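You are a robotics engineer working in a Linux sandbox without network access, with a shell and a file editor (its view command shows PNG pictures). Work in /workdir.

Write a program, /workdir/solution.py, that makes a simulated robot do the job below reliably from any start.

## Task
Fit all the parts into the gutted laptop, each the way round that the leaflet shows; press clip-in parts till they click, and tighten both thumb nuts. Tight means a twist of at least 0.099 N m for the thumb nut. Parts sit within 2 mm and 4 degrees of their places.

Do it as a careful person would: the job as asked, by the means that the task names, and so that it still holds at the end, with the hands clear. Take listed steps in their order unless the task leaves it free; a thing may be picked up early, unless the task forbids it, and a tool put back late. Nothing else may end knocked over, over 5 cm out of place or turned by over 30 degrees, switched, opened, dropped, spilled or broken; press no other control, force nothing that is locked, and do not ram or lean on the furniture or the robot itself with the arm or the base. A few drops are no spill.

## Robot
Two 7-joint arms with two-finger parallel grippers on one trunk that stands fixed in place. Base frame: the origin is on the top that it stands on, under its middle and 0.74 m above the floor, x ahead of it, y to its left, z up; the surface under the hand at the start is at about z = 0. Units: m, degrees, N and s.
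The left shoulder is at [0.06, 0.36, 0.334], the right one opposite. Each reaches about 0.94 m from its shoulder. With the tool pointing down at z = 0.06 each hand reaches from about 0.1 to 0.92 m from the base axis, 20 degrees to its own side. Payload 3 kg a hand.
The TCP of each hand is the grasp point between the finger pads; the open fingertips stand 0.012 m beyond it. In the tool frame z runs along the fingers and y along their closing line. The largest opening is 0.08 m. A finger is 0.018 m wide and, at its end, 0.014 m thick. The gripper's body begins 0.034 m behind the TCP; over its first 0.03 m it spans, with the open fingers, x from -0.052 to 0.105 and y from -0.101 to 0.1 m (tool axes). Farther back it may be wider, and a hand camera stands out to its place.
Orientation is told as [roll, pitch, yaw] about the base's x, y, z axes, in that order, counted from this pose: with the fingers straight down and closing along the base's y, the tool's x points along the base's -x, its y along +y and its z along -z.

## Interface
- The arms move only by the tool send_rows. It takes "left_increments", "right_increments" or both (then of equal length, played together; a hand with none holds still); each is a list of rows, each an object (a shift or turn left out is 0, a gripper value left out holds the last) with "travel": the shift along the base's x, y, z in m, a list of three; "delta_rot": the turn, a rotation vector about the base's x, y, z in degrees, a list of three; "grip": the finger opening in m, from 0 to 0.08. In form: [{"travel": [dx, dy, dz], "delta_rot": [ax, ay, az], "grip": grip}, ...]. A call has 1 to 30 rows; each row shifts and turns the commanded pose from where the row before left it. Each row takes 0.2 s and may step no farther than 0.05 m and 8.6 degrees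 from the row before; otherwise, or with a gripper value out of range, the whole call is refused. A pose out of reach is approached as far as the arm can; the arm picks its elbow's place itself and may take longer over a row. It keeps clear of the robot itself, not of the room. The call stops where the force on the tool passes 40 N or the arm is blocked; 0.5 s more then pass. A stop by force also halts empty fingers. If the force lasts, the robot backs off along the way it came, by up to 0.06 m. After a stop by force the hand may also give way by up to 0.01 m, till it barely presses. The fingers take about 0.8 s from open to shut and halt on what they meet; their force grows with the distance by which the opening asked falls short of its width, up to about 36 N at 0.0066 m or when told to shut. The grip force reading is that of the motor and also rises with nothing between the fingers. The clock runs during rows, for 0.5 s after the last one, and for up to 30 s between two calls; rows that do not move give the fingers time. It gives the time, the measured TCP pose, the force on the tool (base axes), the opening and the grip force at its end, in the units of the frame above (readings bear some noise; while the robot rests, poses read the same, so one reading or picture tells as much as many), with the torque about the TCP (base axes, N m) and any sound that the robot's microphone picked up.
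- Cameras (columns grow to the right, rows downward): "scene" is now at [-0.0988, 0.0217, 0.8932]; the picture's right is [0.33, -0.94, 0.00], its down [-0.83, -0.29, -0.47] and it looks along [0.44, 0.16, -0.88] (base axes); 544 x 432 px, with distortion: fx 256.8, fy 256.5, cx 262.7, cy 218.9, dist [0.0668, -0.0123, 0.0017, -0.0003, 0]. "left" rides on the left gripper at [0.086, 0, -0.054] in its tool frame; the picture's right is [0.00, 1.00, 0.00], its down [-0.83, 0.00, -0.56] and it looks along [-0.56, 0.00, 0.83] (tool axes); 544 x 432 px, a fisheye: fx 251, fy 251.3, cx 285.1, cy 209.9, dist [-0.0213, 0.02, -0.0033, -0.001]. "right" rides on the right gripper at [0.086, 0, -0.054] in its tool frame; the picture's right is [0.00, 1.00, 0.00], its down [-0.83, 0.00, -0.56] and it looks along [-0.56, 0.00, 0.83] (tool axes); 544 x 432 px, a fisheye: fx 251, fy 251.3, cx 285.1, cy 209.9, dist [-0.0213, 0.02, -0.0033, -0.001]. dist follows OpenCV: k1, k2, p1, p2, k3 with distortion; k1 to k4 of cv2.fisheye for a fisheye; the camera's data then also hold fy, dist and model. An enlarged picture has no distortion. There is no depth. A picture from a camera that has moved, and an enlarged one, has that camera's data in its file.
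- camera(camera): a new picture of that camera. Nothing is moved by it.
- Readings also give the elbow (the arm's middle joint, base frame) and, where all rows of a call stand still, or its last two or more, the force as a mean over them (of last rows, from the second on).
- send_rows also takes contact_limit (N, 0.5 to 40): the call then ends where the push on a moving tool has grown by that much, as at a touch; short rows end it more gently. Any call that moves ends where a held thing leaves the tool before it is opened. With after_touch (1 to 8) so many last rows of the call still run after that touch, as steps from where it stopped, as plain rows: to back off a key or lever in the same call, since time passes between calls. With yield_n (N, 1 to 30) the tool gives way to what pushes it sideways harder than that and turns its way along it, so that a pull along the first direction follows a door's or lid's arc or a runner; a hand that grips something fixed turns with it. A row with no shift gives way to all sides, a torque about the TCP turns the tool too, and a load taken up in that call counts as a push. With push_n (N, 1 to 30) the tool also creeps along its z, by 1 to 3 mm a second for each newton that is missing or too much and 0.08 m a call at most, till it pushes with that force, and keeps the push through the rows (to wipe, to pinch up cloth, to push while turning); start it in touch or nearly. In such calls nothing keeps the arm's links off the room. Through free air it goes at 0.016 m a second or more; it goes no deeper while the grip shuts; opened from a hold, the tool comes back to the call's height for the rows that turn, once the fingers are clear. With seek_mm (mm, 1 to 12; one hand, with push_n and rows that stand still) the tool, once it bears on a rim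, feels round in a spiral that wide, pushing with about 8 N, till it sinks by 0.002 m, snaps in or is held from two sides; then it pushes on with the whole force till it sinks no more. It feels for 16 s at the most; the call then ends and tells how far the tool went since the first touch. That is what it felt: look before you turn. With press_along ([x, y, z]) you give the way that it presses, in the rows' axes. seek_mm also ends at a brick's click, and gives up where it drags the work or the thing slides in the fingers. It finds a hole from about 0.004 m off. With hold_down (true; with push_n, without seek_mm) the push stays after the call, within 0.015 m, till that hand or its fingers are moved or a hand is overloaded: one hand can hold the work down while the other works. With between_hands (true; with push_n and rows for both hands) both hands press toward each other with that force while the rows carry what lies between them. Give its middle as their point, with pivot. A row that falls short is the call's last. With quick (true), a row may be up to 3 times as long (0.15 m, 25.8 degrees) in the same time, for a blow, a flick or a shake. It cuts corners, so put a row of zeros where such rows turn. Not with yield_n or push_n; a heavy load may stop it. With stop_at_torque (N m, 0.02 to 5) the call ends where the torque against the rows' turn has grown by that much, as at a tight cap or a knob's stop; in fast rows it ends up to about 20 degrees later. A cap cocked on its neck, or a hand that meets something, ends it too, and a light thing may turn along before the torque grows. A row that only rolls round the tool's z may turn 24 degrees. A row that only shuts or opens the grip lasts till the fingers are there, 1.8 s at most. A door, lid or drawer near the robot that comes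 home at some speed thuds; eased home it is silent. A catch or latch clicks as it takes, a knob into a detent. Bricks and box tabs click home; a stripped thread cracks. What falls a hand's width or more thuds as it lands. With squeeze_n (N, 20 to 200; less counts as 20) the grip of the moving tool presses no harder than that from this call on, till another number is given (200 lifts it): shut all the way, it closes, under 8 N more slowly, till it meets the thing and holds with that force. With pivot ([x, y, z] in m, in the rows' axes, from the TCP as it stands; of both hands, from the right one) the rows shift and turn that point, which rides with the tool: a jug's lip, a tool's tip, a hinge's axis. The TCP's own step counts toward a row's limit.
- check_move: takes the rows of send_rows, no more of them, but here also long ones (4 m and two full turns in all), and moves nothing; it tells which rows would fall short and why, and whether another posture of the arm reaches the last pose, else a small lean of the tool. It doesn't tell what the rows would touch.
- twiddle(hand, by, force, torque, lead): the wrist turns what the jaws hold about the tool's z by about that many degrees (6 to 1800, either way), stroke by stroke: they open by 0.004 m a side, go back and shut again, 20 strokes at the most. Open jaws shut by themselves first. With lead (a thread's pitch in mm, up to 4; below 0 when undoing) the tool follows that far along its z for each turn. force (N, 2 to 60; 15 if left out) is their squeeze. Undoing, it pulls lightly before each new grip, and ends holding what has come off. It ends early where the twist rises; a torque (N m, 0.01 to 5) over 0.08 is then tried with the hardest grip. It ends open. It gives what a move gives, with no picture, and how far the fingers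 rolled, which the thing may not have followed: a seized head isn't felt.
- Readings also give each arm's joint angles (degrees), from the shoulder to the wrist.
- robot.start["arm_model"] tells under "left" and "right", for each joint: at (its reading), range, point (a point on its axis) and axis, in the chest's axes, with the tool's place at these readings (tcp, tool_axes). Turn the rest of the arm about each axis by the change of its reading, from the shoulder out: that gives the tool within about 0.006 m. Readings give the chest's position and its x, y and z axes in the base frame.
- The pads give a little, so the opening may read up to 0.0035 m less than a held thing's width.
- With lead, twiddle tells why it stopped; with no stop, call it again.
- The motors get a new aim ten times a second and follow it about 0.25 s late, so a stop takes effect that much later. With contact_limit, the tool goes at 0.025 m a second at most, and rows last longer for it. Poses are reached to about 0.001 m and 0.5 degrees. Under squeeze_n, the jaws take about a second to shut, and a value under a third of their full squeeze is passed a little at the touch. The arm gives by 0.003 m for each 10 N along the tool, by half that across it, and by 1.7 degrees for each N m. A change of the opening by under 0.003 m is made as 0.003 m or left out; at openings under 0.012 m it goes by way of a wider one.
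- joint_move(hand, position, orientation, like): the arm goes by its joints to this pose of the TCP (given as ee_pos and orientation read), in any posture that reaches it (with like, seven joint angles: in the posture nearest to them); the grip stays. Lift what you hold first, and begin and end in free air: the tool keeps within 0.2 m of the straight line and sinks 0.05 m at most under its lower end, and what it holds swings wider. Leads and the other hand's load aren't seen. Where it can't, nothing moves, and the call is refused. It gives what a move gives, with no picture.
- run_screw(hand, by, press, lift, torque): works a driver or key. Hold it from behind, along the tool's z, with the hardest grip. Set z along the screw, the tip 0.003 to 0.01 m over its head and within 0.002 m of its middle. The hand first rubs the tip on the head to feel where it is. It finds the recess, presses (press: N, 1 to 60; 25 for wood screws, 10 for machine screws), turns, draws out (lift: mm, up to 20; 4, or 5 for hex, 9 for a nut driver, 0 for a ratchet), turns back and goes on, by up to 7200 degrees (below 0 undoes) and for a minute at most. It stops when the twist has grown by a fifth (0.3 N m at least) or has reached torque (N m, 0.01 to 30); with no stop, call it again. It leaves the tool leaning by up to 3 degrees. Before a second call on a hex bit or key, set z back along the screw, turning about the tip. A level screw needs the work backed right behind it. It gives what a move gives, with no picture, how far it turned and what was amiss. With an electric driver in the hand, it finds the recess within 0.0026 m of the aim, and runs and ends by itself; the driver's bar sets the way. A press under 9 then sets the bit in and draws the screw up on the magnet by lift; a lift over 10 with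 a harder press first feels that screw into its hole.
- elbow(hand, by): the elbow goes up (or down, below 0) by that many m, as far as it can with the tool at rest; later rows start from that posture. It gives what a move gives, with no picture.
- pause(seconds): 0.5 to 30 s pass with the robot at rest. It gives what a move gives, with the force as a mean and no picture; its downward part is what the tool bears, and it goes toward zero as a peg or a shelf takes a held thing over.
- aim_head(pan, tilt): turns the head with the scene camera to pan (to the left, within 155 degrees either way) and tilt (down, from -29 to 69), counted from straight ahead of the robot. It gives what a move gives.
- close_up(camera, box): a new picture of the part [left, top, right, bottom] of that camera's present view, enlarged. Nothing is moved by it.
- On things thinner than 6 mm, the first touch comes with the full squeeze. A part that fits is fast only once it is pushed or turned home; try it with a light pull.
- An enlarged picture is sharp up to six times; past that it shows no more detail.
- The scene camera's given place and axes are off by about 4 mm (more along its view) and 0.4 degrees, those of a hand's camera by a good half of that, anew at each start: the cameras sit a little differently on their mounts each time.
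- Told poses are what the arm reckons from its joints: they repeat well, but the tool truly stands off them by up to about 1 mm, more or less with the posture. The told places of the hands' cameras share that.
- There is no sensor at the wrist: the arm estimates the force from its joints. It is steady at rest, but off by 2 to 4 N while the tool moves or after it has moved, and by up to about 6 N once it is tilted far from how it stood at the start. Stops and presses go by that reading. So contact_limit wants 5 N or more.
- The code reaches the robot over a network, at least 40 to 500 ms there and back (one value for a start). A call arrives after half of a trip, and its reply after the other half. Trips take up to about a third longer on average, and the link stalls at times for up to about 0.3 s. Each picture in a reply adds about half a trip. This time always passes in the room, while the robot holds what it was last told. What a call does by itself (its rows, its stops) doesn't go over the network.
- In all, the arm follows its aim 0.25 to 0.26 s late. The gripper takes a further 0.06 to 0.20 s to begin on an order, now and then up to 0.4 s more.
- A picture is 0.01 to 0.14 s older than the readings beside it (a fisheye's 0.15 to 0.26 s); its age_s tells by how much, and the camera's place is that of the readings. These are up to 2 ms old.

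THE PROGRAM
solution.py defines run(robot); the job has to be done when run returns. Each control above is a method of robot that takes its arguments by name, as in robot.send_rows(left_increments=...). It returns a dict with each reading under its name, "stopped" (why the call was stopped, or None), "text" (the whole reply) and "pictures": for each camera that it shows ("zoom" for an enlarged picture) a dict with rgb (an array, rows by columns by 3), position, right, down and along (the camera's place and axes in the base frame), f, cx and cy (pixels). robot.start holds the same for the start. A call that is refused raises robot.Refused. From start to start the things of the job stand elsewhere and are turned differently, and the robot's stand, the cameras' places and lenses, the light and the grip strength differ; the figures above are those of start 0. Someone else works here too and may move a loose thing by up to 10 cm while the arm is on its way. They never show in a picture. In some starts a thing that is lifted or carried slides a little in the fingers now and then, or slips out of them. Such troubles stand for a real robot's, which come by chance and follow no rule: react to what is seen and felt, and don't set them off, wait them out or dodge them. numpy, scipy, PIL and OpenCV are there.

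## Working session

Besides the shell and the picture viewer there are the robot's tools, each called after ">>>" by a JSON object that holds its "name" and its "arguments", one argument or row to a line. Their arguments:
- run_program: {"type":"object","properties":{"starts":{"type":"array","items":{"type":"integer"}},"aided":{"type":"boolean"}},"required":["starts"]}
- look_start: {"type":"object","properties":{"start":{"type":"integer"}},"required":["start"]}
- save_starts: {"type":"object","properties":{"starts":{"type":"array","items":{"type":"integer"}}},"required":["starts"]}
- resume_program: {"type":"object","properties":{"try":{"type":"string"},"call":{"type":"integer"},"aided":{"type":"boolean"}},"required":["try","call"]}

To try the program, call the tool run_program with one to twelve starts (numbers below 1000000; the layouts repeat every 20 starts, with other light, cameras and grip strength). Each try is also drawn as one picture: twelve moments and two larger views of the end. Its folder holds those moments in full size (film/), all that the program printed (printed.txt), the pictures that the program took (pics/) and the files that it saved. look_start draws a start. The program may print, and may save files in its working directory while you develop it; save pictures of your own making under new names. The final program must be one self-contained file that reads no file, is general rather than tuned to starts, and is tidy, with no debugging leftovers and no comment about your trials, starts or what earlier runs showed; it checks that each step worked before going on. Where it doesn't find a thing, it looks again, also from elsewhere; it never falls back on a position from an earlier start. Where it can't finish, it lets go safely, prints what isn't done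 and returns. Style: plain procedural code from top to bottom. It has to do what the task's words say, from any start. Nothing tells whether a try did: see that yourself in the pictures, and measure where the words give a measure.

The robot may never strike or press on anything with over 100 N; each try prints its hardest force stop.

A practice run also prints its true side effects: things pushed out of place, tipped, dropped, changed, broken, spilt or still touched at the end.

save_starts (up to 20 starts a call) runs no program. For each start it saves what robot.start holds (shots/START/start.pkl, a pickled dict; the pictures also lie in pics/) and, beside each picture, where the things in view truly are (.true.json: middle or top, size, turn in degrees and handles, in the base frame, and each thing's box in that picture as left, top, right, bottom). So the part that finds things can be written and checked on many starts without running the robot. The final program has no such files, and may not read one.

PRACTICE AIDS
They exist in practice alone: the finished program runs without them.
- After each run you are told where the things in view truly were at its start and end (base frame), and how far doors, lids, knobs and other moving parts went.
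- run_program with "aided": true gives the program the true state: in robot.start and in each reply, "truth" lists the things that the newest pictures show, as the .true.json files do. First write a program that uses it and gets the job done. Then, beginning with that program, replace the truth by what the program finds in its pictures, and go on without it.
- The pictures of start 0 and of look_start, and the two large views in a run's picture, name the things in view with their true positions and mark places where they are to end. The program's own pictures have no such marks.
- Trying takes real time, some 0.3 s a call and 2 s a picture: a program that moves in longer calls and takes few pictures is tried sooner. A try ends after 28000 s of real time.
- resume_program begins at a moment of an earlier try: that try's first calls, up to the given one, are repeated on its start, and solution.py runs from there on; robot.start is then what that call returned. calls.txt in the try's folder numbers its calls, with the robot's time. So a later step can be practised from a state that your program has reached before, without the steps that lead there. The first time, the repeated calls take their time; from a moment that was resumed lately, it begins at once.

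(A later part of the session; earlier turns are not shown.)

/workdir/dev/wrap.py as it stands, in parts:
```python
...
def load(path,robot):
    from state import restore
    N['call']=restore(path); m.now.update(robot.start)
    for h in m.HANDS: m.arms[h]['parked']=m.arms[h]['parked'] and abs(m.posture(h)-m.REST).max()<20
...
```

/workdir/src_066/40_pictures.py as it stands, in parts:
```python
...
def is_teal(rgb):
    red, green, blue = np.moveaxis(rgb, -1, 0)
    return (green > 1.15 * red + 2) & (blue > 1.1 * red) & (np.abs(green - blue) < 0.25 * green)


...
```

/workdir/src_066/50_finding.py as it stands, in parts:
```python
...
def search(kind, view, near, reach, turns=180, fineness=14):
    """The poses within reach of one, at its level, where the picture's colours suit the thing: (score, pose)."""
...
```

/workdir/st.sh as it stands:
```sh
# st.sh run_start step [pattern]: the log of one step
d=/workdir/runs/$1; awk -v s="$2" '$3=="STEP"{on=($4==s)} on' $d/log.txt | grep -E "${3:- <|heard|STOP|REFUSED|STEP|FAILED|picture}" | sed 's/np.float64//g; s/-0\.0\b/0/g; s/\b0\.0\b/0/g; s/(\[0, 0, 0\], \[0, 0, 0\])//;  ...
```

```bash
cd /workdir; cat > dev/t_p1.py <<'E'
import re,glob,numpy as np,collections
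rows=[]
for f in sorted(glob.glob('/workdir/runs/06[1-8]_start*/log.txt')):
    kind=None; trip=[]; cur=[]
    L=open(f).read().split('\n')
    for i,l in enumerate(L):
        m=re.search(r' STEP (\d+) (.*)',l)
        if m: kind=m.group(2); n=int(m.group(1)); cur=[]
        if '<pick' in l: cur=[]
        if 'fit check_load' in l:
            d=[float(x) for x in re.search(r' d \(([^)]*)\)',l).group(1).replace('|','').split()]; s=float(l.split('share')[1]); v=int(l.split(' v ')[1].split()[0])
            trip.append((s,d,v))
            if len(trip)==3: cur.append(trip); trip=[]
        if '<set_in' in l and 'TROUBLE' not in l and cur:
            left=float(l.split()[-1]); ins=next((x for x in L[i:] if '<inspect' in x),'')
            t=cur[-1]; rows.append((f.split('/')[-2],n,kind,t,left,ins.split('s ',1)[-1]))
by=collections.defaultdict(list)
for r in rows: by[r[2]].append(r)
for k,rs in by.items():
    s1=np.array([r[3][0][0] for r in rs]); s3=np.array([r[3][2][0] for r in rs]); lf=np.array([r[4] for r in rs]); d3=np.array([np.linalg.norm(r[3][2][1][:3]) for r in rs])
    print('%-18s n %3d s1 %s  s3-s1 %s d3 %s left %s'%(k,len(rs),np.percentile(s1,[1,10,50]).round(2),np.percentile(s3-s1,[50,90,99]).round(2),np.percentile(d3,[50,90,99]).round(1),np.percentile(lf,[1,10,50,90,99]).round(1)))
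for r in rows:
    t=r[3]
    if t[2][0]-max(t[0][0],t[1][0]-0.07)>0.08 and np.linalg.norm(t[2][1][:3])>0.7: print(r[0],r[1],r[2],'v',t[0][2],[x[0] for x in t],t[2][1],'left',r[4],r[5][:50])
E
python dev/t_p1.py
```

```text
main board         n  72 s1 [0.57 0.71 0.81]  s3-s1 [0.01 0.12 0.26] d3 [0.6 1.2 1.5] left [-0.2  0.1  0.2  0.3  0.5]
processor          n  72 s1 [0.81 0.86 0.91]  s3-s1 [0.   0.02 0.06] d3 [0.4 0.7 1. ] left [-0.2  0.1  1.   1.2  1.6]
solid state stick  n  72 s1 [0.45 0.82 0.88]  s3-s1 [0.   0.05 0.29] d3 [0.5 0.8 1.1] left [-0.5  0.5  1.1  1.6  2.8]
wifi card          n  71 s1 [0.78 0.88 0.96]  s3-s1 [0.   0.02 0.06] d3 [0.4 0.7 0.8] left [0.7 1.1 1.4 1.9 3. ]
ram module         n 143 s1 [0.32 0.7  0.75]  s3-s1 [0.01 0.04 0.45] d3 [0.4 0.7 1. ] left [0.1 0.7 1.1 1.4 1.8]
coin cell          n  71 s1 [0.68 0.71 0.75]  s3-s1 [0.05 0.12 0.14] d3 [2.  2.5 2.8] left [2.  2.2 2.6 3.2 4.1]
cooling fan        n  70 s1 [0.36 0.74 0.8 ]  s3-s1 [0.05 0.12 0.45] d3 [0.7 1.  1.3] left [-0.1 -0.   0.2  0.6  1. ]
port board         n  71 s1 [0.2  0.63 0.74]  s3-s1 [0.   0.1  0.52] d3 [0.5 0.9 1.4] left [-0.3 -0.1  0.2  0.7  1.1]
heat sink          n  72 s1 [0.5  0.56 0.62]  s3-s1 [0.02 0.06 0.2 ] d3 [0.8 1.1 1.7] left [-0.3 -0.2  0.1  0.4  0.8]
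thumb nut          n 144 s1 [0.27 0.84 0.91]  s3-s1 [0.   0.   0.65] d3 [1.  1.4 1.7] left [0.3 1.3 1.6 2.1 2.5]
hinge cover        n 142 s1 [0.11 0.55 0.91]  s3-s1 [0.   0.28 0.71] d3 [0.3 0.7 3.1] left [2.3 2.6 3.1 6.1 7.5]
charging jack      n  73 s1 [0.05 0.96 0.98]  s3-s1 [0.   0.03 0.94] d3 [0.6 1.1 1.9] left [0.3 0.7 1.4 3.7 4.4]
hard disk          n  71 s1 [0.6  0.68 0.83]  s3-s1 [0.01 0.08 0.23] d3 [0.6 0.9 1.3] left [-0.4  0.1  0.5  0.9  3.1]
battery            n  72 s1 [0.43 0.49 0.79]  s3-s1 [0.01 0.08 0.4 ] d3 [0.7 1.5 2.4] left [0.  0.7 1.4 3.9 4.4]
speaker            n 141 s1 [0.22 0.46 0.55]  s3-s1 [0.03 0.15 0.33] d3 [0.5 1.  1.8] left [-0.4 -0.2  0.3  4.5  5.1]
061_start10 17 speaker v 271 [0.06, 0.07, 0.53] [-0.01, -0.22, -2.97, -0.18, 0.04, 0.05] left 0.2 (-0.22 -0.01 -0.35 | 0.04 0.18 0.02)
061_start11 7 cooling fan v 121 [0.83, 0.85, 0.91] [0.77, -0.39, -0.22, -0.04, -0.12, -0.05] left 0.6 (0.18 0.64 0.33 | -0.17 -0.11 0.04)
061_start12 6 coin cell v 115 [0.72, 0.8, 0.84] [1.95, -0.02, -1.41, 0.53, -1.21, -0.06] left 2.5 (0.63 0.71 1.23 | -0.28 -0.04 -0.05)
061_start2 0 main board v 37 [0.7, 0.7, 0.84] [-0.68, -0.66, 0.34, 0.27, -0.05, 0.01] left 0.2 (-0.17 0.18 0.28 | -0.17 0.04 0.08)
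061_start4 7 cooling fan v 122 [0.69, 0.74, 0.81] [0.92, 0.68, -0.43, 0.15, 0.09, -0.2] left 0.9 (-0.32 0.64 1.09 | 0.21 0.06 -0.01)
061_start5 8 port board v 133 [0.68, 0.73, 0.77] [0.77, 0.21, 0.77, 0.32, -0.43, 0.09] left -0.4 (0.13 -0.05 0.09 | -0.12 -0.05 0.24)
061_start6 6 coin cell v 118 [0.74, 0.74, 0.87] [2.12, 0.37, -1.27, 1.75, -1.64, 0.13] left 2.1 (0.22 0.13 0.67 | 0.60 1.74 0.04)
061_start6 18 speaker v 286 [0.55, 0.6, 0.67] [-0.04, -0.36, -0.61, -0.02, 1.24, -0.05] left -0.0 (0.24 -0.15 0.04 | 0.03 0.39 0.06)
062_start22 6 coin cell v 115 [0.72, 0.76, 0.84] [1.92, 0.13, -1.38, -0.58, -1.06, -0.17] left 2.7 (0.36 0.21 0.60 | 0.40 1.74 0.12)
062_start22 7 cooling fan v 127 [0.74, 0.75, 0.86] [-0.8, 0.49, 0.97, 0.0, 0.39, -0.25] left 0.1 (-0.47 0.20 0.33 | -0.17 -0.14 -0.22)
062_start24 6 coin cell v 110 [0.71, 0.77, 0.81] [1.72, -0.08, -1.3, 0.21, -1.13, 0.1] left 2.6 (0.54 0.55 0.35 | -0.50 1.65 -0.17)
062_start24 16 battery v 244 [0.71, 0.74, 0.84] [1.35, -0.3, -0.75, 0.06, -0.24, -0.17] left 1.7 (-0.35 -0.12 2.41 | -0.66 0.06 0.13)
062_start27 16 battery v 245 [0.74, 0.74, 0.83] [1.38, -0.15, 0.47, 0.28, -0.14, -0.03] left 2.5 (-0.74 0.45 2.96 | -0.20 -1.38 0.16)
062_start28 8 port board v 133 [0.64, 0.64, 0.74] [-0.73, 0.22, 0.38, 0.98, -0.15, -0.24] left -0.2 (-0.21 -0.20 -0.01 | 0.12 0.14 0.02)
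062_start28 17 speaker v 251 [0.38, 0.49, 0.61] [-0.59, -0.21, -0.71, -1.09, 0.02, -0.51] left 4.7 (-0.38 0.44 0.00 | -0.05 -0.35 -0.42)
062_start29 6 coin cell v 117 [0.73, 0.72, 0.87] [-1.08, -0.97, -0.93, 0.42, 2.82, -0.06] left 2.6 (0.34 0.08 0.63 | 0.27 -1.78 0.04)
062_start30 6 coin cell v 332 [0.68, 0.79, 0.8] [1.67, 0.36, -1.4, -0.08, -0.63, 0.09] left 2.5 (-0.09 0.34 2.24 | -0.21 -0.92 0.15)
062_start30 15 hard disk v 460 [0.57, 0.58, 0.81] [-0.25, 0.36, -0.76, 0.59, 2.03, 0.63] left 1.1 (-0.03 0.46 0.81 | -0.09 0.01 -0.01)
062_start33 4 ram module v 85 [0.54, 0.72, 0.75] [0.74, -0.09, -0.41, -0.37, 0.12, 0.11] left 0.7 (0.09 0.34 1.33 | -0.05 -0.43 0.08)
062_start33 5 ram module v 97 [0.25, 0.72, 0.73] [-0.24, -0.8, 0.34, -1.3, 0.09, -0.2] left 1.4 (-0.29 -0.09 1.37 | -0.23 -0.51 0.13)
062_start34 0 main board v 37 [0.56, 0.59, 0.83] [-1.38, 0.19, -0.35, 0.18, 0.19, 0.05] left 0.1 (0.49 0.16 0.28 | -0.15 0.02 -0.02)
062_start34 6 coin cell v 109 [0.71, 0.77, 0.83] [-1.72, -0.12, -1.32, 0.43, 0.7, 0.1] left 2.7 (0.02 0.07 1.17 | -0.24 0.27 -0.20)
062_start35 9 heat sink v 158 [0.54, 0.59, 0.7] [1.07, 0.89, 0.89, 3.08, -2.09, 0.22] left 0.1 (0.29 0.72 0.20 | -0.28 0.14 0.60)
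062_start35 12 hinge cover v 198 [0.69, 0.4, 0.92] [0.0, -0.16, 2.0, 7.03, -1.89, -1.65] left 3.0 (0.54 0.30 1.37 | 0.70 0.14 0.16)
062_start36 17 speaker v 254 [0.49, 0.5, 0.64] [0.07, -1.13, -1.15, -0.93, 0.13, -0.17] left 3.9 (0.21 0.08 0.63 | -0.40 0.12 0.06)
062_start37 8 port board v 135 [0.63, 0.78, 0.79] [-0.28, 0.22, -0.82, -0.02, 0.01, -0.01] left -0.3 (0.13 0.28 0.14 | 0.51 0.03 0.64)
064_start20 7 cooling fan v 121 [0.82, 0.84, 0.9] [-0.89, -0.02, 0.05, -0.09, 0.15, -0.02] left 0.1 (-0.72 0.09 -0.01 | -0.14 0.10 0.07)
064_start20 17 speaker v 245 [0.47, 0.51, 0.55] [-0.57, 0.21, -0.83, 0.13, 0.24, -0.13] left 0.7 (-0.76 -0.55 -0.04 | 0.18 0.13 -0.28)
064_start21 6 coin cell v 110 [0.71, 0.75, 0.8] [2.06, 0.15, -1.14, -0.36, -1.66, -0.11] left 2.8 (0.45 0.71 0.85 | 0.32 1.61 0.13)
064_start21 9 heat sink v 146 [0.56, 0.65, 0.67] [-0.2, -0.18, -0.71, -0.24, -0.07, -0.02] left -0.0 (0.35 -0.35 0.16 | -0.95 0.23 0.36)
064_start25 8 port board v 138 [0.24, 0.67, 0.69] [-0.25, 0.49, -1.01, 0.08, 0.32, 0.37] left 1.1 (-0.38 0.03 0.41 | 0.16 -0.06 0.82)
064_start26 9 heat sink v 146 [0.59, 0.62, 0.67] [-0.06, 0.9, 0.26, -0.2, -0.1, 0.08] left 0.3 (0.50 0.52 0.05 | -0.03 0.05 -0.22)
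064_start31 6 coin cell v 109 [0.71, 0.78, 0.83] [-1.77, 0.03, -0.75, -0.28, 0.97, 0.14] left 2.2 (0.35 -0.09 1.71 | 0.01 0.33 0.06)
064_start32 18 speaker v 265 [0.47, 0.58, 0.72] [-0.63, 0.45, 0.06, -0.08, 1.34, 0.17] left 0.4 (-0.12 -0.58 0.14 | -0.04 0.26 -0.21)
064_start38 17 speaker v 247 [0.48, 0.48, 0.62] [0.06, -1.47, -0.92, -0.95, -0.1, 0.11] left 5.0 (-0.33 -0.22 0.24 | 0.00 0.05 0.00)
064_start38 18 speaker v 259 [0.53, 0.52, 0.68] [0.7, -0.21, 0.61, -0.04, 0.83, 0.13] left 0.2 (0.24 -0.38 0.15 | 0.26 0.17 -0.29)
064_start39 7 cooling fan v 137 [0.67, 0.76, 0.77] [-0.2, 0.39, 0.72, 0.04, 0.36, -0.22] left 0.1 (-0.11 0.18 0.39 | -0.08 -0.10 0.34)
064_start43 9 heat sink v 145 [0.41, 0.68, 0.7] [0.72, -1.05, 0.75, -0.21, -0.19, -0.08] left 0.1 (0.31 -0.27 -0.03 | -0.60 0.31 0.77)
064_start49 16 battery v 248 [0.72, 0.76, 0.82] [0.74, -0.33, 0.25, 0.27, -0.36, -0.07] left 0.5 (0.27 0.24 1.53 | -0.00 0.13 0.09)
064_start53 0 main board v 41 [0.67, 0.67, 0.79] [-1.11, 0.11, -0.44, 0.11, -0.18, 0.02] left 0.5 (-0.35 0.57 0.19 | -0.27 -0.03 0.09)
064_start53 5 ram module v 101 [0.7, 0.78, 0.79] [0.14, -0.61, 0.58, -1.68, -0.07, 0.05] left 1.2 (-0.57 0.88 1.29 | -0.36 -0.59 0.19)
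065_start29 6 coin cell v 103 [0.74, 0.73, 0.87] [-1.08, -0.57, -1.19, 0.56, 3.26, -0.11] left 2.6 (0.02 0.16 0.79 | 0.71 -1.12 0.01)
065_start29 16 battery v 235 [0.73, 0.8, 0.84] [0.78, -0.59, -0.12, -1.58, -0.23, 0.09] left 4.3 (-0.15 -0.32 2.07 | 0.29 -0.33 -0.07)
065_start30 0 main board v 38 [0.72, 0.76, 0.81] [0.56, 0.55, -0.26, 0.04, -0.05, 0.13] left 0.2 (0.28 0.52 0.17 | -0.23 -0.04 0.04)
065_start33 17 speaker v 276 [0.46, 0.48, 0.64] [-0.0, -0.97, -1.31, -1.31, 0.22, -0.08] left 4.4 (-0.28 0.07 0.22 | 0.02 0.30 -0.08)
065_start40 9 heat sink v 145 [0.53, 0.63, 0.65] [0.3, -0.19, 0.9, -0.3, -0.12, -0.33] left 0.3 (0.00 0.38 0.13 | -0.23 0.28 0.16)
065_start44 0 main board v 38 [0.65, 0.75, 0.79] [-0.56, 0.82, 0.01, 0.15, 0.01, 0.08] left 0.2 (0.03 0.13 0.34 | -0.14 0.19 -0.08)
065_start44 8 port board v 134 [0.33, 0.73, 0.74] [0.23, -0.08, -0.83, -0.04, 0.46, 0.51] left 0.4 (-0.34 0.00 0.30 | -0.06 -0.06 0.11)
065_start47 8 port board v 132 [0.73, 0.74, 0.83] [0.79, 0.02, -1.09, -0.28, -0.49, 0.04] left 0.9 (0.27 0.50 -0.33 | 0.59 -0.10 0.04)
065_start47 13 hinge cover v 196 [0.02, 0.94, 0.95] [0.02, -0.2, -0.75, 1.12, -0.75, -0.76] left 3.1 (0.33 0.06 1.55 | -1.08 -0.03 0.50)
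065_start48 0 main board v 38 [0.7, 0.72, 0.82] [1.02, 0.63, 0.32, 0.31, 0.06, -0.13] left 0.2 (0.20 0.75 -0.10 | -0.16 0.03 0.11)
065_start48 17 speaker v 250 [0.45, 0.58, 0.63] [-0.07, -1.05, -0.3, -0.94, 0.04, 0.01] left 5.0 (-0.11 0.73 0.50 | -0.06 -0.17 0.10)
065_start54 15 hard disk v 228 [0.73, 0.75, 0.88] [0.81, -0.03, 1.25, 0.17, -0.49, -0.15] left 0.2 (-0.80 0.34 0.59 | -0.36 1.17 -0.06)
065_start55 7 cooling fan v 125 [0.73, 0.77, 0.82] [0.71, -0.15, 0.13, -0.03, 0.22, -0.11] left -0.1 (-0.02 -0.28 1.00 | 0.35 0.60 -0.07)
065_start55 12 hinge cover v 189 [0.53, 0.52, 0.62] [0.06, -1.76, 3.35, 6.7, 0.39, 0.07] left 6.1 (0.71 0.39 1.42 | 0.42 0.10 0.29)
065_start56 0 main board v 40 [0.71, 0.75, 0.82] [0.67, -0.78, 0.21, -0.3, 0.02, 0.09] left -0.3 (0.31 0.01 0.16 | -0.11 -0.07 0.06)
065_start57 0 main board v 46 [0.75, 0.79, 0.85] [-0.85, -0.58, -0.11, 0.02, 0.13, -0.12] left 0.4 (-0.48 -0.33 0.24 | -0.13 -0.02 -0.01)
066_start41 0 main board v 38 [0.73, 0.79, 0.82] [-0.35, -0.39, 0.56, -0.01, -0.63, -0.18] left 0.1 (-0.17 0.12 0.34 | -0.18 0.08 -0.04)
066_start45 6 coin cell v 118 [0.71, 0.76, 0.85] [2.32, -0.11, -1.54, -0.13, -1.29, -0.1] left 2.2 (0.39 0.11 0.51 | 0.38 1.20 -0.23)
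066_start45 7 cooling fan v 130 [0.75, 0.76, 0.88] [-1.14, 0.18, 0.7, -0.16, 0.69, 0.4] left 0.1 (-0.50 0.05 0.51 | -0.09 -0.10 0.10)
066_start46 17 speaker v 257 [0.47, 0.48, 0.57] [-0.24, -0.41, -0.54, -0.84, -0.3, -0.05] left 4.7 (-0.16 0.11 0.02 | -0.01 -0.12 0.01)
066_start56 17 speaker v 261 [0.49, 0.5, 0.64] [-0.23, -0.38, -0.61, -0.63, 0.21, -0.39] left 4.2 (-0.21 -0.22 0.31 | -0.17 0.30 -0.11)
066_start58 0 main board v 37 [0.72, 0.72, 0.85] [1.19, -0.13, 0.23, 0.15, 0.38, 0.08] left -0.2 (0.37 -0.14 0.16 | -0.17 -0.01 0.10)
066_start58 6 coin cell v 109 [0.7, 0.74, 0.78] [1.67, 0.03, -1.05, -0.38, -1.0, 0.13] left 2.5 (0.49 -0.22 0.87 | 0.64 1.53 0.25)
066_start73 7 cooling fan v 125 [0.8, 0.82, 0.89] [0.66, -0.09, 0.61, -0.04, -0.1, -0.12] left 0.0 (0.07 -0.21 0.36 | 0.34 0.20 -0.05)
066_start75 7 cooling fan v 125 [0.79, 0.8, 0.89] [-0.84, -0.26, -0.19, 0.01, 0.14, -0.02] left 0.4 (-0.22 0.00 0.86 | 0.07 0.55 0.14)
066_start75 17 speaker v 255 [0.48, 0.47, 0.61] [0.42, -1.46, -0.88, -0.92, -0.06, -0.01] left 4.1 (-0.39 0.01 0.08 | 0.12 -0.05 -0.44)
068_start103 16 battery v 244 [0.48, 0.84, 0.89] [0.68, -0.42, -2.09, -3.22, -0.76, -0.11] left 1.4 (-0.07 0.10 1.88 | -0.88 -0.12 0.05)
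068_start107 6 coin cell v 108 [0.71, 0.71, 0.8] [-1.67, -0.12, -0.83, 0.06, 0.91, -0.16] left 3.0 (0.18 -0.27 1.98 | -0.24 0.56 -0.05)
068_start107 7 cooling fan v 123 [0.77, 0.8, 0.89] [0.98, -0.33, -0.05, -0.01, -0.32, 0.06] left 0.6 (0.03 0.46 0.30 | -0.17 -0.03 0.20)
068_start109 0 main board v 31 [0.76, 0.84, 0.86] [0.63, -0.88, 0.02, 0.13, -0.13, 0.16] left 0.2 (0.05 0.20 0.20 | -0.13 0.00 0.25)
068_start109 16 battery v 498 [0.7, 0.7, 0.78] [1.16, -1.02, -0.03, -0.28, -0.05, 0.02] left 3.0 (-0.13 0.58 2.02 | -0.30 -0.14 -0.04)
068_start111 7 cooling fan v 121 [0.78, 0.82, 0.91] [-0.6, 0.0, 0.68, -0.13, 0.68, -0.19] left 0.0 (-0.51 0.19 0.34 | -0.12 -0.08 -0.12)
068_start111 14 charging jack v 213 [0.74, 0.71, 0.98] [-1.87, 0.63, 0.73, 0.55, -0.26, -0.25] left 3.6 False
068_start60 7 cooling fan v 125 [0.79, 0.84, 0.88] [0.59, 0.52, -0.41, -0.22, 0.12, -0.34] left 0.4 (0.10 0.83 0.19 | -0.22 -0.10 0.05)
068_start60 15 hard disk v 221 [0.71, 0.71, 0.79] [0.52, 0.7, 0.25, -0.1, 0.17, -0.11] left 0.6 (-0.38 0.14 0.47 | -0.09 0.54 0.01)
068_start61 0 main board v 49 [0.75, 0.77, 0.85] [0.88, 0.82, 0.12, 0.27, -0.0, 0.08] left 0.2 (0.39 -0.09 0.40 | -0.19 -0.08 0.02)
068_start61 4 ram module v 97 [0.34, 0.78, 0.79] [-0.01, 1.12, -0.06, 0.14, -0.25, -0.13] left 1.1 (0.46 0.12 1.27 | -0.24 -0.33 -0.12)
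068_start61 16 battery v 272 [0.43, 0.44, 0.83] [-2.02, -0.39, -1.74, -3.22, 5.47, -0.44] left 1.2 (0.07 0.19 1.14 | -0.19 0.02 -0.11)
068_start63 6 coin cell v 109 [0.8, 0.82, 0.91] [-1.87, -0.36, -1.61, -0.38, 1.42, -0.08] left 2.7 (0.60 -0.23 1.75 | -0.15 -0.33 0.08)
068_start64 7 cooling fan v 161 [0.74, 0.77, 0.87] [1.02, 0.2, -0.51, 0.18, -0.15, 0.26] left 0.8 (0.12 0.80 0.43 | -0.15 -0.10 0.21)
068_start65 0 main board v 37 [0.57, 0.66, 0.83] [-0.87, 1.23, -0.13, 0.09, -0.05, 0.09] left 0.1 (-0.40 0.56 0.14 | -0.13 -0.03 0.03)
068_start65 7 cooling fan v 121 [0.73, 0.75, 0.87] [-0.76, 0.19, 1.05, 0.01, 0.65, -0.09] left -0.1 (-0.48 0.13 0.29 | -0.24 -0.17 0.02)
068_start67 17 speaker v 254 [0.49, 0.56, 0.61] [-1.05, -0.42, 0.54, 0.15, 0.7, -0.03] left -0.3 (-0.48 -0.04 0.58 | 0.31 0.03 0.00)
```

```bash
cd /workdir; W=150 sh st.sh 068_start109 14 '.' | awk '/<pick/{c++} c==1' | grep -v -E "picture|measure_laptop|join|find_laptop" | sed -n '1,42p' | sed 's/ ±([^)]*)//' | cut -c1-150
```

```text
1903 <pick (-0.29 0.39 -1.63 | -0.10 -0.61 -0.04)
1903 CHECKPOINT picked14 call 1903
1905 fit check_load v 442 (391.37 353.33 54.17 | 0.07 0.22 -88.45) d (0.05 0.00 0.26 | 0.08 -0.31 -0.04) share 0.98
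1905 fit check_load v 442 (391.37 353.50 54.30 | 0.21 0.17 -88.45) d (-0.13 0.01 0.40 | 0.21 -0.36 -0.04) share 0.9
1905 fit check_load v 442 (391.36 354.09 54.71 | 0.22 0.35 -88.39) d (-0.72 0.01 0.80 | 0.23 -0.18 0.02) share 0.98
1907 send l ([0.7, -0.4, -14.3], [-0.1, 0, 0]) (391.6 354.9 55.4) [0, 0.7, -88.6] F [-0.7, 0.8, -1.1] gap 0.0133 gf 37.3 
1908 send l ([0, 0.2, -4.0]) (392.0 354.9 51.6) [0, 0.7, -88.7] F [-1.0, 0.5, -1.0] gap 0.0133 gf 38.0 
1909 send l ([-0.3, 0.2, -4.0]) (392.0 354.6 47.8) [0, 0.7, -88.6] F [-0.4, 0.1, -1.0] gap 0.0133 gf 37.8 
1910 fit check_load v 444 (392.44 352.53 31.93 | 0.10 0.16 -88.56) d (-0.05 -0.02 0.13 | 0.11 -0.37 -0.05) share 0.
1910 fit check_load v 444 (392.47 352.64 32.03 | 0.21 0.07 -88.57) d (-0.16 0.00 0.22 | 0.22 -0.45 -0.06) share 0.9
1910 fit check_load v 444 (392.46 353.33 32.51 | 0.20 0.29 -88.50) d (-0.86 0.01 0.69 | 0.21 -0.23 0.01) share 0.98
1912 send l ([-0.3, 0.4, -4.0]) (391.2 354.7 43.5) [0, 0.7, -88.6] F [-0.8, -0.3, -0.8] gap 0.0133 gf 38.0 
1913 send l ([0.3, 0.4, -4.0]) (391.2 356.0 39.5) [0, 0.7, -88.7] F [-0.3, -0.7, 0.1] gap 0.0133 gf 38.1 
1914 send l ([0.3, -0.7, -2.9], [0, 0, 0.2]) (391.9 355.3 36.3) [0, 0.7, -88.1] F [-0.1, -0.8, -0.3] gap 0.0133 gf 38.3 
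1915 fit check_load v 446 (392.39 353.16 20.48 | 0.06 0.19 -88.04) d (0.02 0.00 0.18 | 0.06 -0.34 -0.03) share 0.97
1915 fit check_load v 446 (392.39 353.26 20.57 | 0.11 0.11 -88.01) d (-0.08 0.00 0.26 | 0.11 -0.41 -0.00) share 0.9
1915 fit check_load v 446 (392.38 353.59 20.80 | 0.11 0.18 -88.00) d (-0.41 0.01 0.50 | 0.11 -0.34 0.01) share 0.97
1917 send l ([-0.2, 0, -1.5], [0, 0, -0.3]) (391.8 355.0 35.4) [0, 0.7, -88.6] F [-0.4, -0.9, -0.6] gap 0.0133 gf 37.7 
1918 send l ([0, 0.3, -1.5]) (391.6 355.0 33.3) [0, 0.7, -88.6] F [-0.2, -0.8, -0.2] gap 0.0133 gf 38.0 
1919 send l ([0, 0.3, -1.5]) (391.7 355.4 31.7) [0, 0.7, -88.6] F [-0.8, -0.9, -0.1] gap 0.0133 gf 38.1 
1920 send l ([0, 0, -1.5]) (391.8 355.2 29.9) [0, 0.7, -88.6] F [-0.5, -1.0, -0.5] gap 0.0133 gf 38.0 
1921 send l ([0, 0, -1.5]) (391.7 355.5 29.3) [0, 0.7, -88.6] F [-1.5, -0.1, 2.0] gap 0.0133 gf 38.3 
1922 send l ([0, 0, -1.5]) (391.8 355.5 29.2) [-0.1, 0.6, -88.6] F [-2.2, -0.2, 5.1] gap 0.0133 gf 37.6 
1923 send l ([0, 0, -1.5]) (391.8 355.5 29.2) [-0.1, 0.5, -88.7] F [-4.0, 0.2, 11.4] gap 0.0133 gf 38.2 
1924 send l ([0, 0, 3.0]) (391.9 355.5 29.2) [0, 0.6, -88.6] F [-1.5, -0.5, 2.5] gap 0.0133 gf 38.3 
1924 <set_in 3.7
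1925 send l (391.9 355.4 28.2) [0, 0.6, -88.6] F [-1.2, -0.5, -1.1] gap 0.0201 gf 0.2 
1926 send l ([0, 0, 18.0]) (391.5 355.2 46.0) [0, 0.6, -88.6] F [-0.6, 0.5, -4.5] gap 0.0201 gf 0 
1927 send l ([0, -0.3, 24.0]) (391.9 354.9 70.6) [0, 0.7, -88.7] F [-0.2, 0.9, -2.5] gap 0.0201 gf 0.1 
1929 send l (393.2 294.3 99.9) [0, -0.2, -88.5] F [-1.4, 1.4, -1.1] gap 0.0602 gf 0.1 
1931 fit inspect v 449 (392.81 352.97 11.66 | -0.83 -0.53 -82.82) d (0.26 0.85 0.26 | -0.97 -0.81 5.61) share 0.62
1933 send l (442.1 383.7 99.8) [0, 0, 31.2] F [-0.9, -1.5, -0.6] gap 0.0602 gf 0 
1935 fit inspect v 451 (393.56 352.75 10.99 | 1.44 -1.54 -81.25) d (0.48 1.48 -0.29 | 1.31 -1.77 7.20) share 0.76
1935 <inspect False
1935 <fit_part TROUBLE the charging jack does not lie right in its place
1935 SAY Trouble: the charging jack does not lie right in its place.
1941 fit settle v 454 (393.69 352.40 15.11 | 7.64 -1.17 -80.85) d (0.33 1.74 -1.49 | 7.53 -1.14 -0.33) share 0.98
1941 <locate ('charging jack', '(393.69 352.40 15.11 | 7.64 -1.17 -80.85)')
1941 <best_plan (4.1, 'left', -81, '(-2.00 -0.00 17.20 | 180.00 0.00 -0.00)', True, 26)
1941 <best_plan None
1944 send l (383.8 354.5 79.9) [-7.7, 1.3, 99.3] F [0.2, -1.8, -0.4] gap 0.0462 gf 0.1 
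1945 fit settle v 455 (393.49 351.14 12.45 | 1.35 -9.35 -81.63) d (1.16 -0.75 -2.61 | -6.38 -8.21 0.32) share 0.98
```

```bash
cd /workdir; cat dev/t_mont.py; W=150 sh st.sh 068_start109 7 '<|picture' | head -24; cat dev/state.py
```

```text
from off import *
run=sys.argv[1]; ids=[int(a) for a in sys.argv[2:]]; S=400 if len(ids)>4 else 500
ims=[]
for v,k in zip(views(run,ids),ids):
    i=cv2.resize(bgr(v),(S,S),interpolation=cv2.INTER_AREA); cv2.putText(i,str(k),(5,22),0,0.7,(0,255,255),2); ims.append(i)
while len(ims)>4 and len(ims)%4: ims.append(0*ims[0])
cv2.imwrite('/workdir/o.png',np.vstack([np.hstack(ims[k:k+4]) for k in range(0,len(ims),4)]))
662 picture 112 left [0.152 0.834 0. ] 0.16
664 picture 113 left [0.152 0.834 0. ] 0.16
666 picture 114 left [0.53 0.798 0. ] 0.27
669 picture 115 left [0.152 0.798 0. ] 0.27
671 picture 116 left [0.53 0.548 0. ] 0.27
674 picture 117 left [0.152 0.548 0. ] 0.27
677 picture 118 left [0.53 0.299 0. ] 0.27
680 picture 119 left [0.292 0.299 0. ] 0.27
683 picture 120 left [0.53 0.049 0. ] 0.27
686 picture 121 left [0.152 0.049 0. ] 0.27
690 picture 122 right [ 0.53 -0.2 0. ] 0.27
693 picture 123 right [ 0.152 -0.2 0. ] 0.27
696 picture 124 right [ 0.53 -0.45 0. ] 0.27
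699 picture 125 right [ 0.292 -0.45 0. ] 0.27
703 picture 126 left [0.53 0.798 0. ] 0.27
705 picture 127 left [0.152 0.798 0. ] 0.27
707 picture 128 left [0.53 0.548 0. ] 0.27
710 picture 129 left [0.152 0.548 0. ] 0.27
713 picture 130 left [0.53 0.299 0. ] 0.27
716 picture 131 left [0.292 0.299 0. ] 0.27
719 picture 132 left [0.53 0.049 0. ] 0.27
722 picture 133 left [0.152 0.049 0. ] 0.27
726 picture 134 right [ 0.53 -0.2 0. ] 0.27
730 picture 135 right [ 0.152 -0.2 0. ] 0.27
import pickle, numpy as np, main as m
BARE=list(m.MODELS['laptop'])
def restore(path):
    r,a,n,l,c=pickle.load(open(path,'rb')); m.seen.clear(); m.seen.update(r.pop('seen')); m.step.update(r.pop('step',{})); m.step['failed']=[f for f in m.step.get('failed',[]) if isinstance(f,tuple)]; m.step.setdefault('wary',1); m.step.setdefault('absent',[]); m.room.update(r); m.arms.update(a); m.now.update(n)
    m.laptop.update(slid=np.zeros(3),lost=False); m.laptop.update(l); m.MODELS['laptop']=m.laptop.pop('model'); m.add_to_laptop([]); m.room['views']=[]
    for h in m.HANDS: m.arms[h].setdefault('true',True); m.arms[h]['trail']=[]; m.arms[h].setdefault('ceiling',m.CRUISE); m.arms[h]['resting']=m.balls(h,m.REST)
    return c
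```

```bash
cd /workdir; cat > dev/t_p2.py <<'E'
import re,glob,numpy as np,collections,sys
exec(open('/workdir/dev/t_p1.py').read().split("by=collections")[0])
for kind,thr in (('charging jack',2.4),('hinge cover',4.5),('battery',2.4),('coin cell',3.1),('wifi card',2.2),('hard disk',2),('speaker',2)):
  for n in sorted({r[1] for r in rows if r[2]==kind}):
    for hi in (0,1):
        rs=[r for r in rows if r[2]==kind and r[1]==n and (r[4]>thr)==hi]
        ok=np.array([[float(x) for x in r[5].strip('()').replace('|','').split()] for r in rs if r[5].startswith('(')])
        if len(ok): print(kind,n,'high' if hi else 'low ',len(rs),'bad',len(rs)-len(ok),'mean',ok.mean(0).round(2),'sd',ok.std(0).round(2), np.median([r[4] for r in rs]))
E
python dev/t_p2.py; python dev/t_mont.py 068_start109 446 449 451 447
```

```text
charging jack 14 low  63 bad 0 mean [ 0.21  0.11  1.6  -0.01 -0.02 -0.05] sd [0.24 0.32 0.38 0.14 0.27 0.55] 1.3
charging jack 14 high 10 bad 2 mean [ 0.15  0.3   1.91 -0.19  0.02 -0.27] sd [0.47 0.27 0.48 0.57 0.41 1.01] 3.9
hinge cover 12 low  62 bad 0 mean [ 0.12  0.15  1.5  -0.79  0.02 -0.08] sd [0.38 0.19 0.3  0.61 0.2  0.27] 3.1
hinge cover 12 high 10 bad 1 mean [ 0.23  0.03  1.41 -0.54  0.12 -0.04] sd [0.38 0.19 0.38 0.77 0.23 0.4 ] 6.9
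hinge cover 13 low  63 bad 0 mean [ 0.15  0.11  1.13 -0.41  0.05 -0.03] sd [0.34 0.24 0.35 0.75 0.18 0.36] 3.0
hinge cover 13 high 7 bad 0 mean [ 0.62  0.14  1.15  0.13  0.05 -0.  ] sd [0.23 0.3  0.41 0.58 0.32 0.23] 6.5
battery 16 low  59 bad 1 mean [ 0.04  0.17  1.63 -0.24 -0.17 -0.01] sd [0.28 0.22 0.41 0.43 0.25 0.1 ] 1.2
battery 16 high 13 bad 0 mean [-0.16  0.07  2.18 -0.09 -0.39 -0.18] sd [0.4  0.53 0.7  0.31 0.37 0.27] 3.9
coin cell 6 low  62 bad 0 mean [ 0.25  0.14  1.17  0.11  0.68 -0.04] sd [0.33 0.24 0.57 0.34 1.12 0.19] 2.6
coin cell 6 high 9 bad 0 mean [ 0.19  0.18  1.07 -0.    0.   -0.06] sd [0.5  0.43 0.51 0.43 1.28 0.36] 3.4
wifi card 3 low  69 bad 0 mean [ 0.03  0.15  1.17 -0.11  0.03  0.  ] sd [0.3  0.32 0.27 0.27 0.07 0.29] 1.4
wifi card 3 high 2 bad 0 mean [-0.    0.5   1.17 -0.26  0.06  0.62] sd [0.08 0.48 0.28 0.08 0.08 0.86] 3.0999999999999996
hard disk 15 low  68 bad 0 mean [-0.3   0.12  0.43  0.08  0.41  0.02] sd [0.3  0.21 0.33 0.24 0.51 0.12] 0.45
hard disk 15 high 3 bad 0 mean [-0.51  0.22  0.85  0.04  0.24 -0.14] sd [0.54 0.6  0.29 0.12 0.35 0.1 ] 3.0
speaker 17 low  45 bad 0 mean [-0.26 -0.    0.13  0.05  0.2  -0.05] sd [0.26 0.25 0.23 0.15 0.15 0.26] 0.1
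speaker 17 high 26 bad 0 mean [-0.23  0.09  0.07 -0.04 -0.02 -0.05] sd [0.16 0.26 0.23 0.12 0.18 0.22] 4.4
speaker 18 low  62 bad 0 mean [ 0.05 -0.16  0.14  0.    0.16 -0.02] sd [0.25 0.27 0.25 0.08 0.22 0.24] 0.2
speaker 18 high 8 bad 0 mean [-0.02 -0.07  0.2  -0.32  0.07  0.02] sd [0.22 0.23 0.32 0.32 0.1  0.2 ] 4.449999999999999
```

View /workdir/o.png

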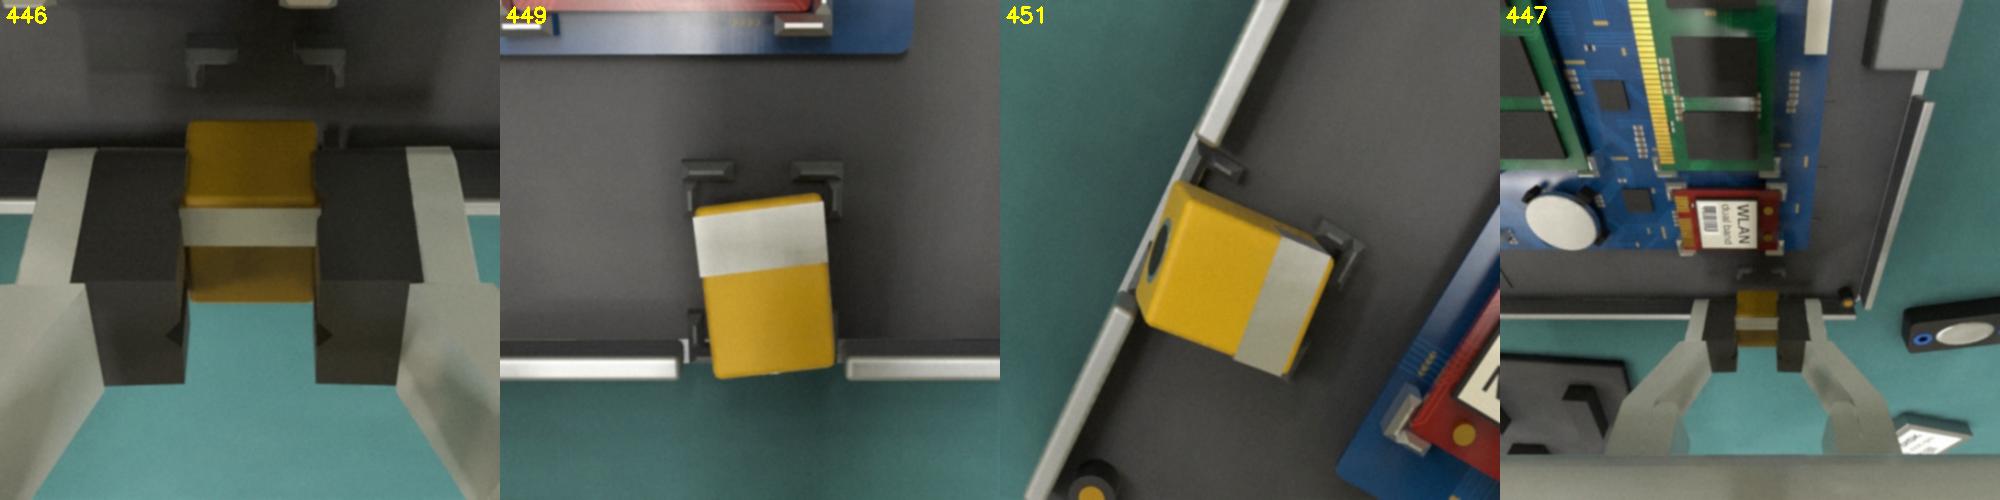

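```bash
cd /workdir; cat dev/t_n2.py; cat > dev/t_p3.py <<'E'
import sys,json,glob,pickle; sys.path.insert(0,'/workdir/dev')
import numpy as np,cv2,main as m
run=sys.argv[1]; d='/workdir/runs/%s/pics/'%run
ims=[]
x, y = np.meshgrid(np.arange(-0.4, 1.1, 0.004), np.arange(-1.4, 1.6, 0.004))
for f in sorted(glob.glob(d+'00[1-9]_scene.png')):
    im=cv2.imread(f); t=m.is_teal(cv2.blur(im[...,::-1].astype(np.float32),(2,2))); o=im.copy(); o[t]=(0.5*o[t]+(0,0,127)).astype(np.uint8); ims.append(np.vstack([im,o]))
cv2.imwrite('/workdir/o.png',np.hstack(ims))
print({k:v for k,v in pickle.load(open('/workdir/runs/%s/ck_ready.pkl'%run,'rb'))[0].items() if k in('front','back','left','right')})
E
python dev/t_p3.py 068_start109; python - <<'E'
import pickle,glob,collections,sys
sys.path.insert(0,'/workdir/dev')
by=collections.defaultdict(list)
for f in sorted(glob.glob('/workdir/runs/06[1-8]_start*/ck_ready.pkl')):
    r=pickle.load(open(f,'rb'))[0]; s=int(f.split('start')[1].split('/')[0]); by[s%20].append((round(r['left']*1e3),round((r['left']-r['right'])*1e3),round((r['back']-r['front'])*1e3)))
for k in sorted(by): print(k,*['%d/%d/%d'%t for t in by[k]])
E
```

```text
import sys,glob,json,os; sys.path.insert(0,'/workdir/dev')
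import numpy as np, cv2, main as m
def pic(path):
    d=json.load(open(path+'.json')); d['rgb']=cv2.imread(path+'.png')[...,::-1].copy(); d.setdefault('f',d.get('fx')); return d
class R:
    def __init__(s,d): s.p=iter([pic(d+'/pics/%03d_scene'%k) for k in (2,4,6)])
    def aim_head(s,**k): return {}
    def camera(s,**k): return {'pictures':{'scene':next(s.p)}}
if __name__=='__main__':
    done={}
    for d in sorted(glob.glob('/workdir/runs/06[1245-9]_start*')+glob.glob('/workdir/runs/05[0-9]_start*')+glob.glob('/workdir/runs/07*_start*')):
        k=int(d.split('start')[1])
        if k not in done and os.path.exists(d+'/pics/006_scene.png') and os.path.exists(d+'/ck_ready.pkl'):
            try: m.measure_room(R(d)); done[k]=[m.room[n] for n in("front","back","right","left")]
            except m.Trouble as e: print(d,e)
    for L in range(20):
        print(L,*['%d: %.0f %.0f %.0f %.0f |'%(k,*np.multiply(v,1e3)) for k,v in sorted(done.items()) if k%20==L])
    a=np.array(list(done.values())); print('depth',np.percentile(a[:,1]-a[:,0],[0,5,50,95,100]).round(3),'width',np.percentile(a[:,3]-a[:,2],[0,5,50,95,100]).round(3))
{'front': np.float64(-0.04799999999999971), 'back': np.float64(0.720000000000001), 'right': np.float64(-0.6199999999999992), 'left': np.float64(0.9680000000000022)}
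0 932/1756/784 940/1772/784 916/1744/772 916/1748/776
1 772/1748/768 784/1756/780 784/1748/776 772/1740/768
2 816/1744/784 820/1760/784 824/1760/1160 824/1764/780 840/1768/784
3 928/1764/780 936/1768/784 948/1772/796 916/1744/780
4 788/1764/780 784/1772/780 788/1756/780 784/1760/776
5 940/1768/784 932/1764/780 924/1756/772 920/1748/780
6 820/1744/768 824/1764/784 836/1768/784 820/1756/780
7 972/1708/784 1032/1756/772 1016/1740/772 1024/1744/772
8 824/1764/788 824/1768/784
9 1124/1744/776 1108/1744/788 1020/1652/776 1108/1744/788 968/1588/768
10 688/1760/788 680/1724/784 688/1748/780 680/1716/784 676/1740/768
11 920/1752/776 924/1748/772 932/1768/776 932/1760/776
12 664/1736/776 696/1772/788 676/1752/780
13 856/1736/776 876/1756/772 856/1736/776 876/1756/772
14 924/1752/772 928/1764/780
15 828/1752/772 836/1756/780 832/1772/780
16 868/1756/780 892/1760/784 892/1760/784
17 1020/1756/780 1028/1752/768
18 864/1748/784 876/1748/772 880/1752/776
19 932/1764/780 932/1756/772 916/1740/768
```

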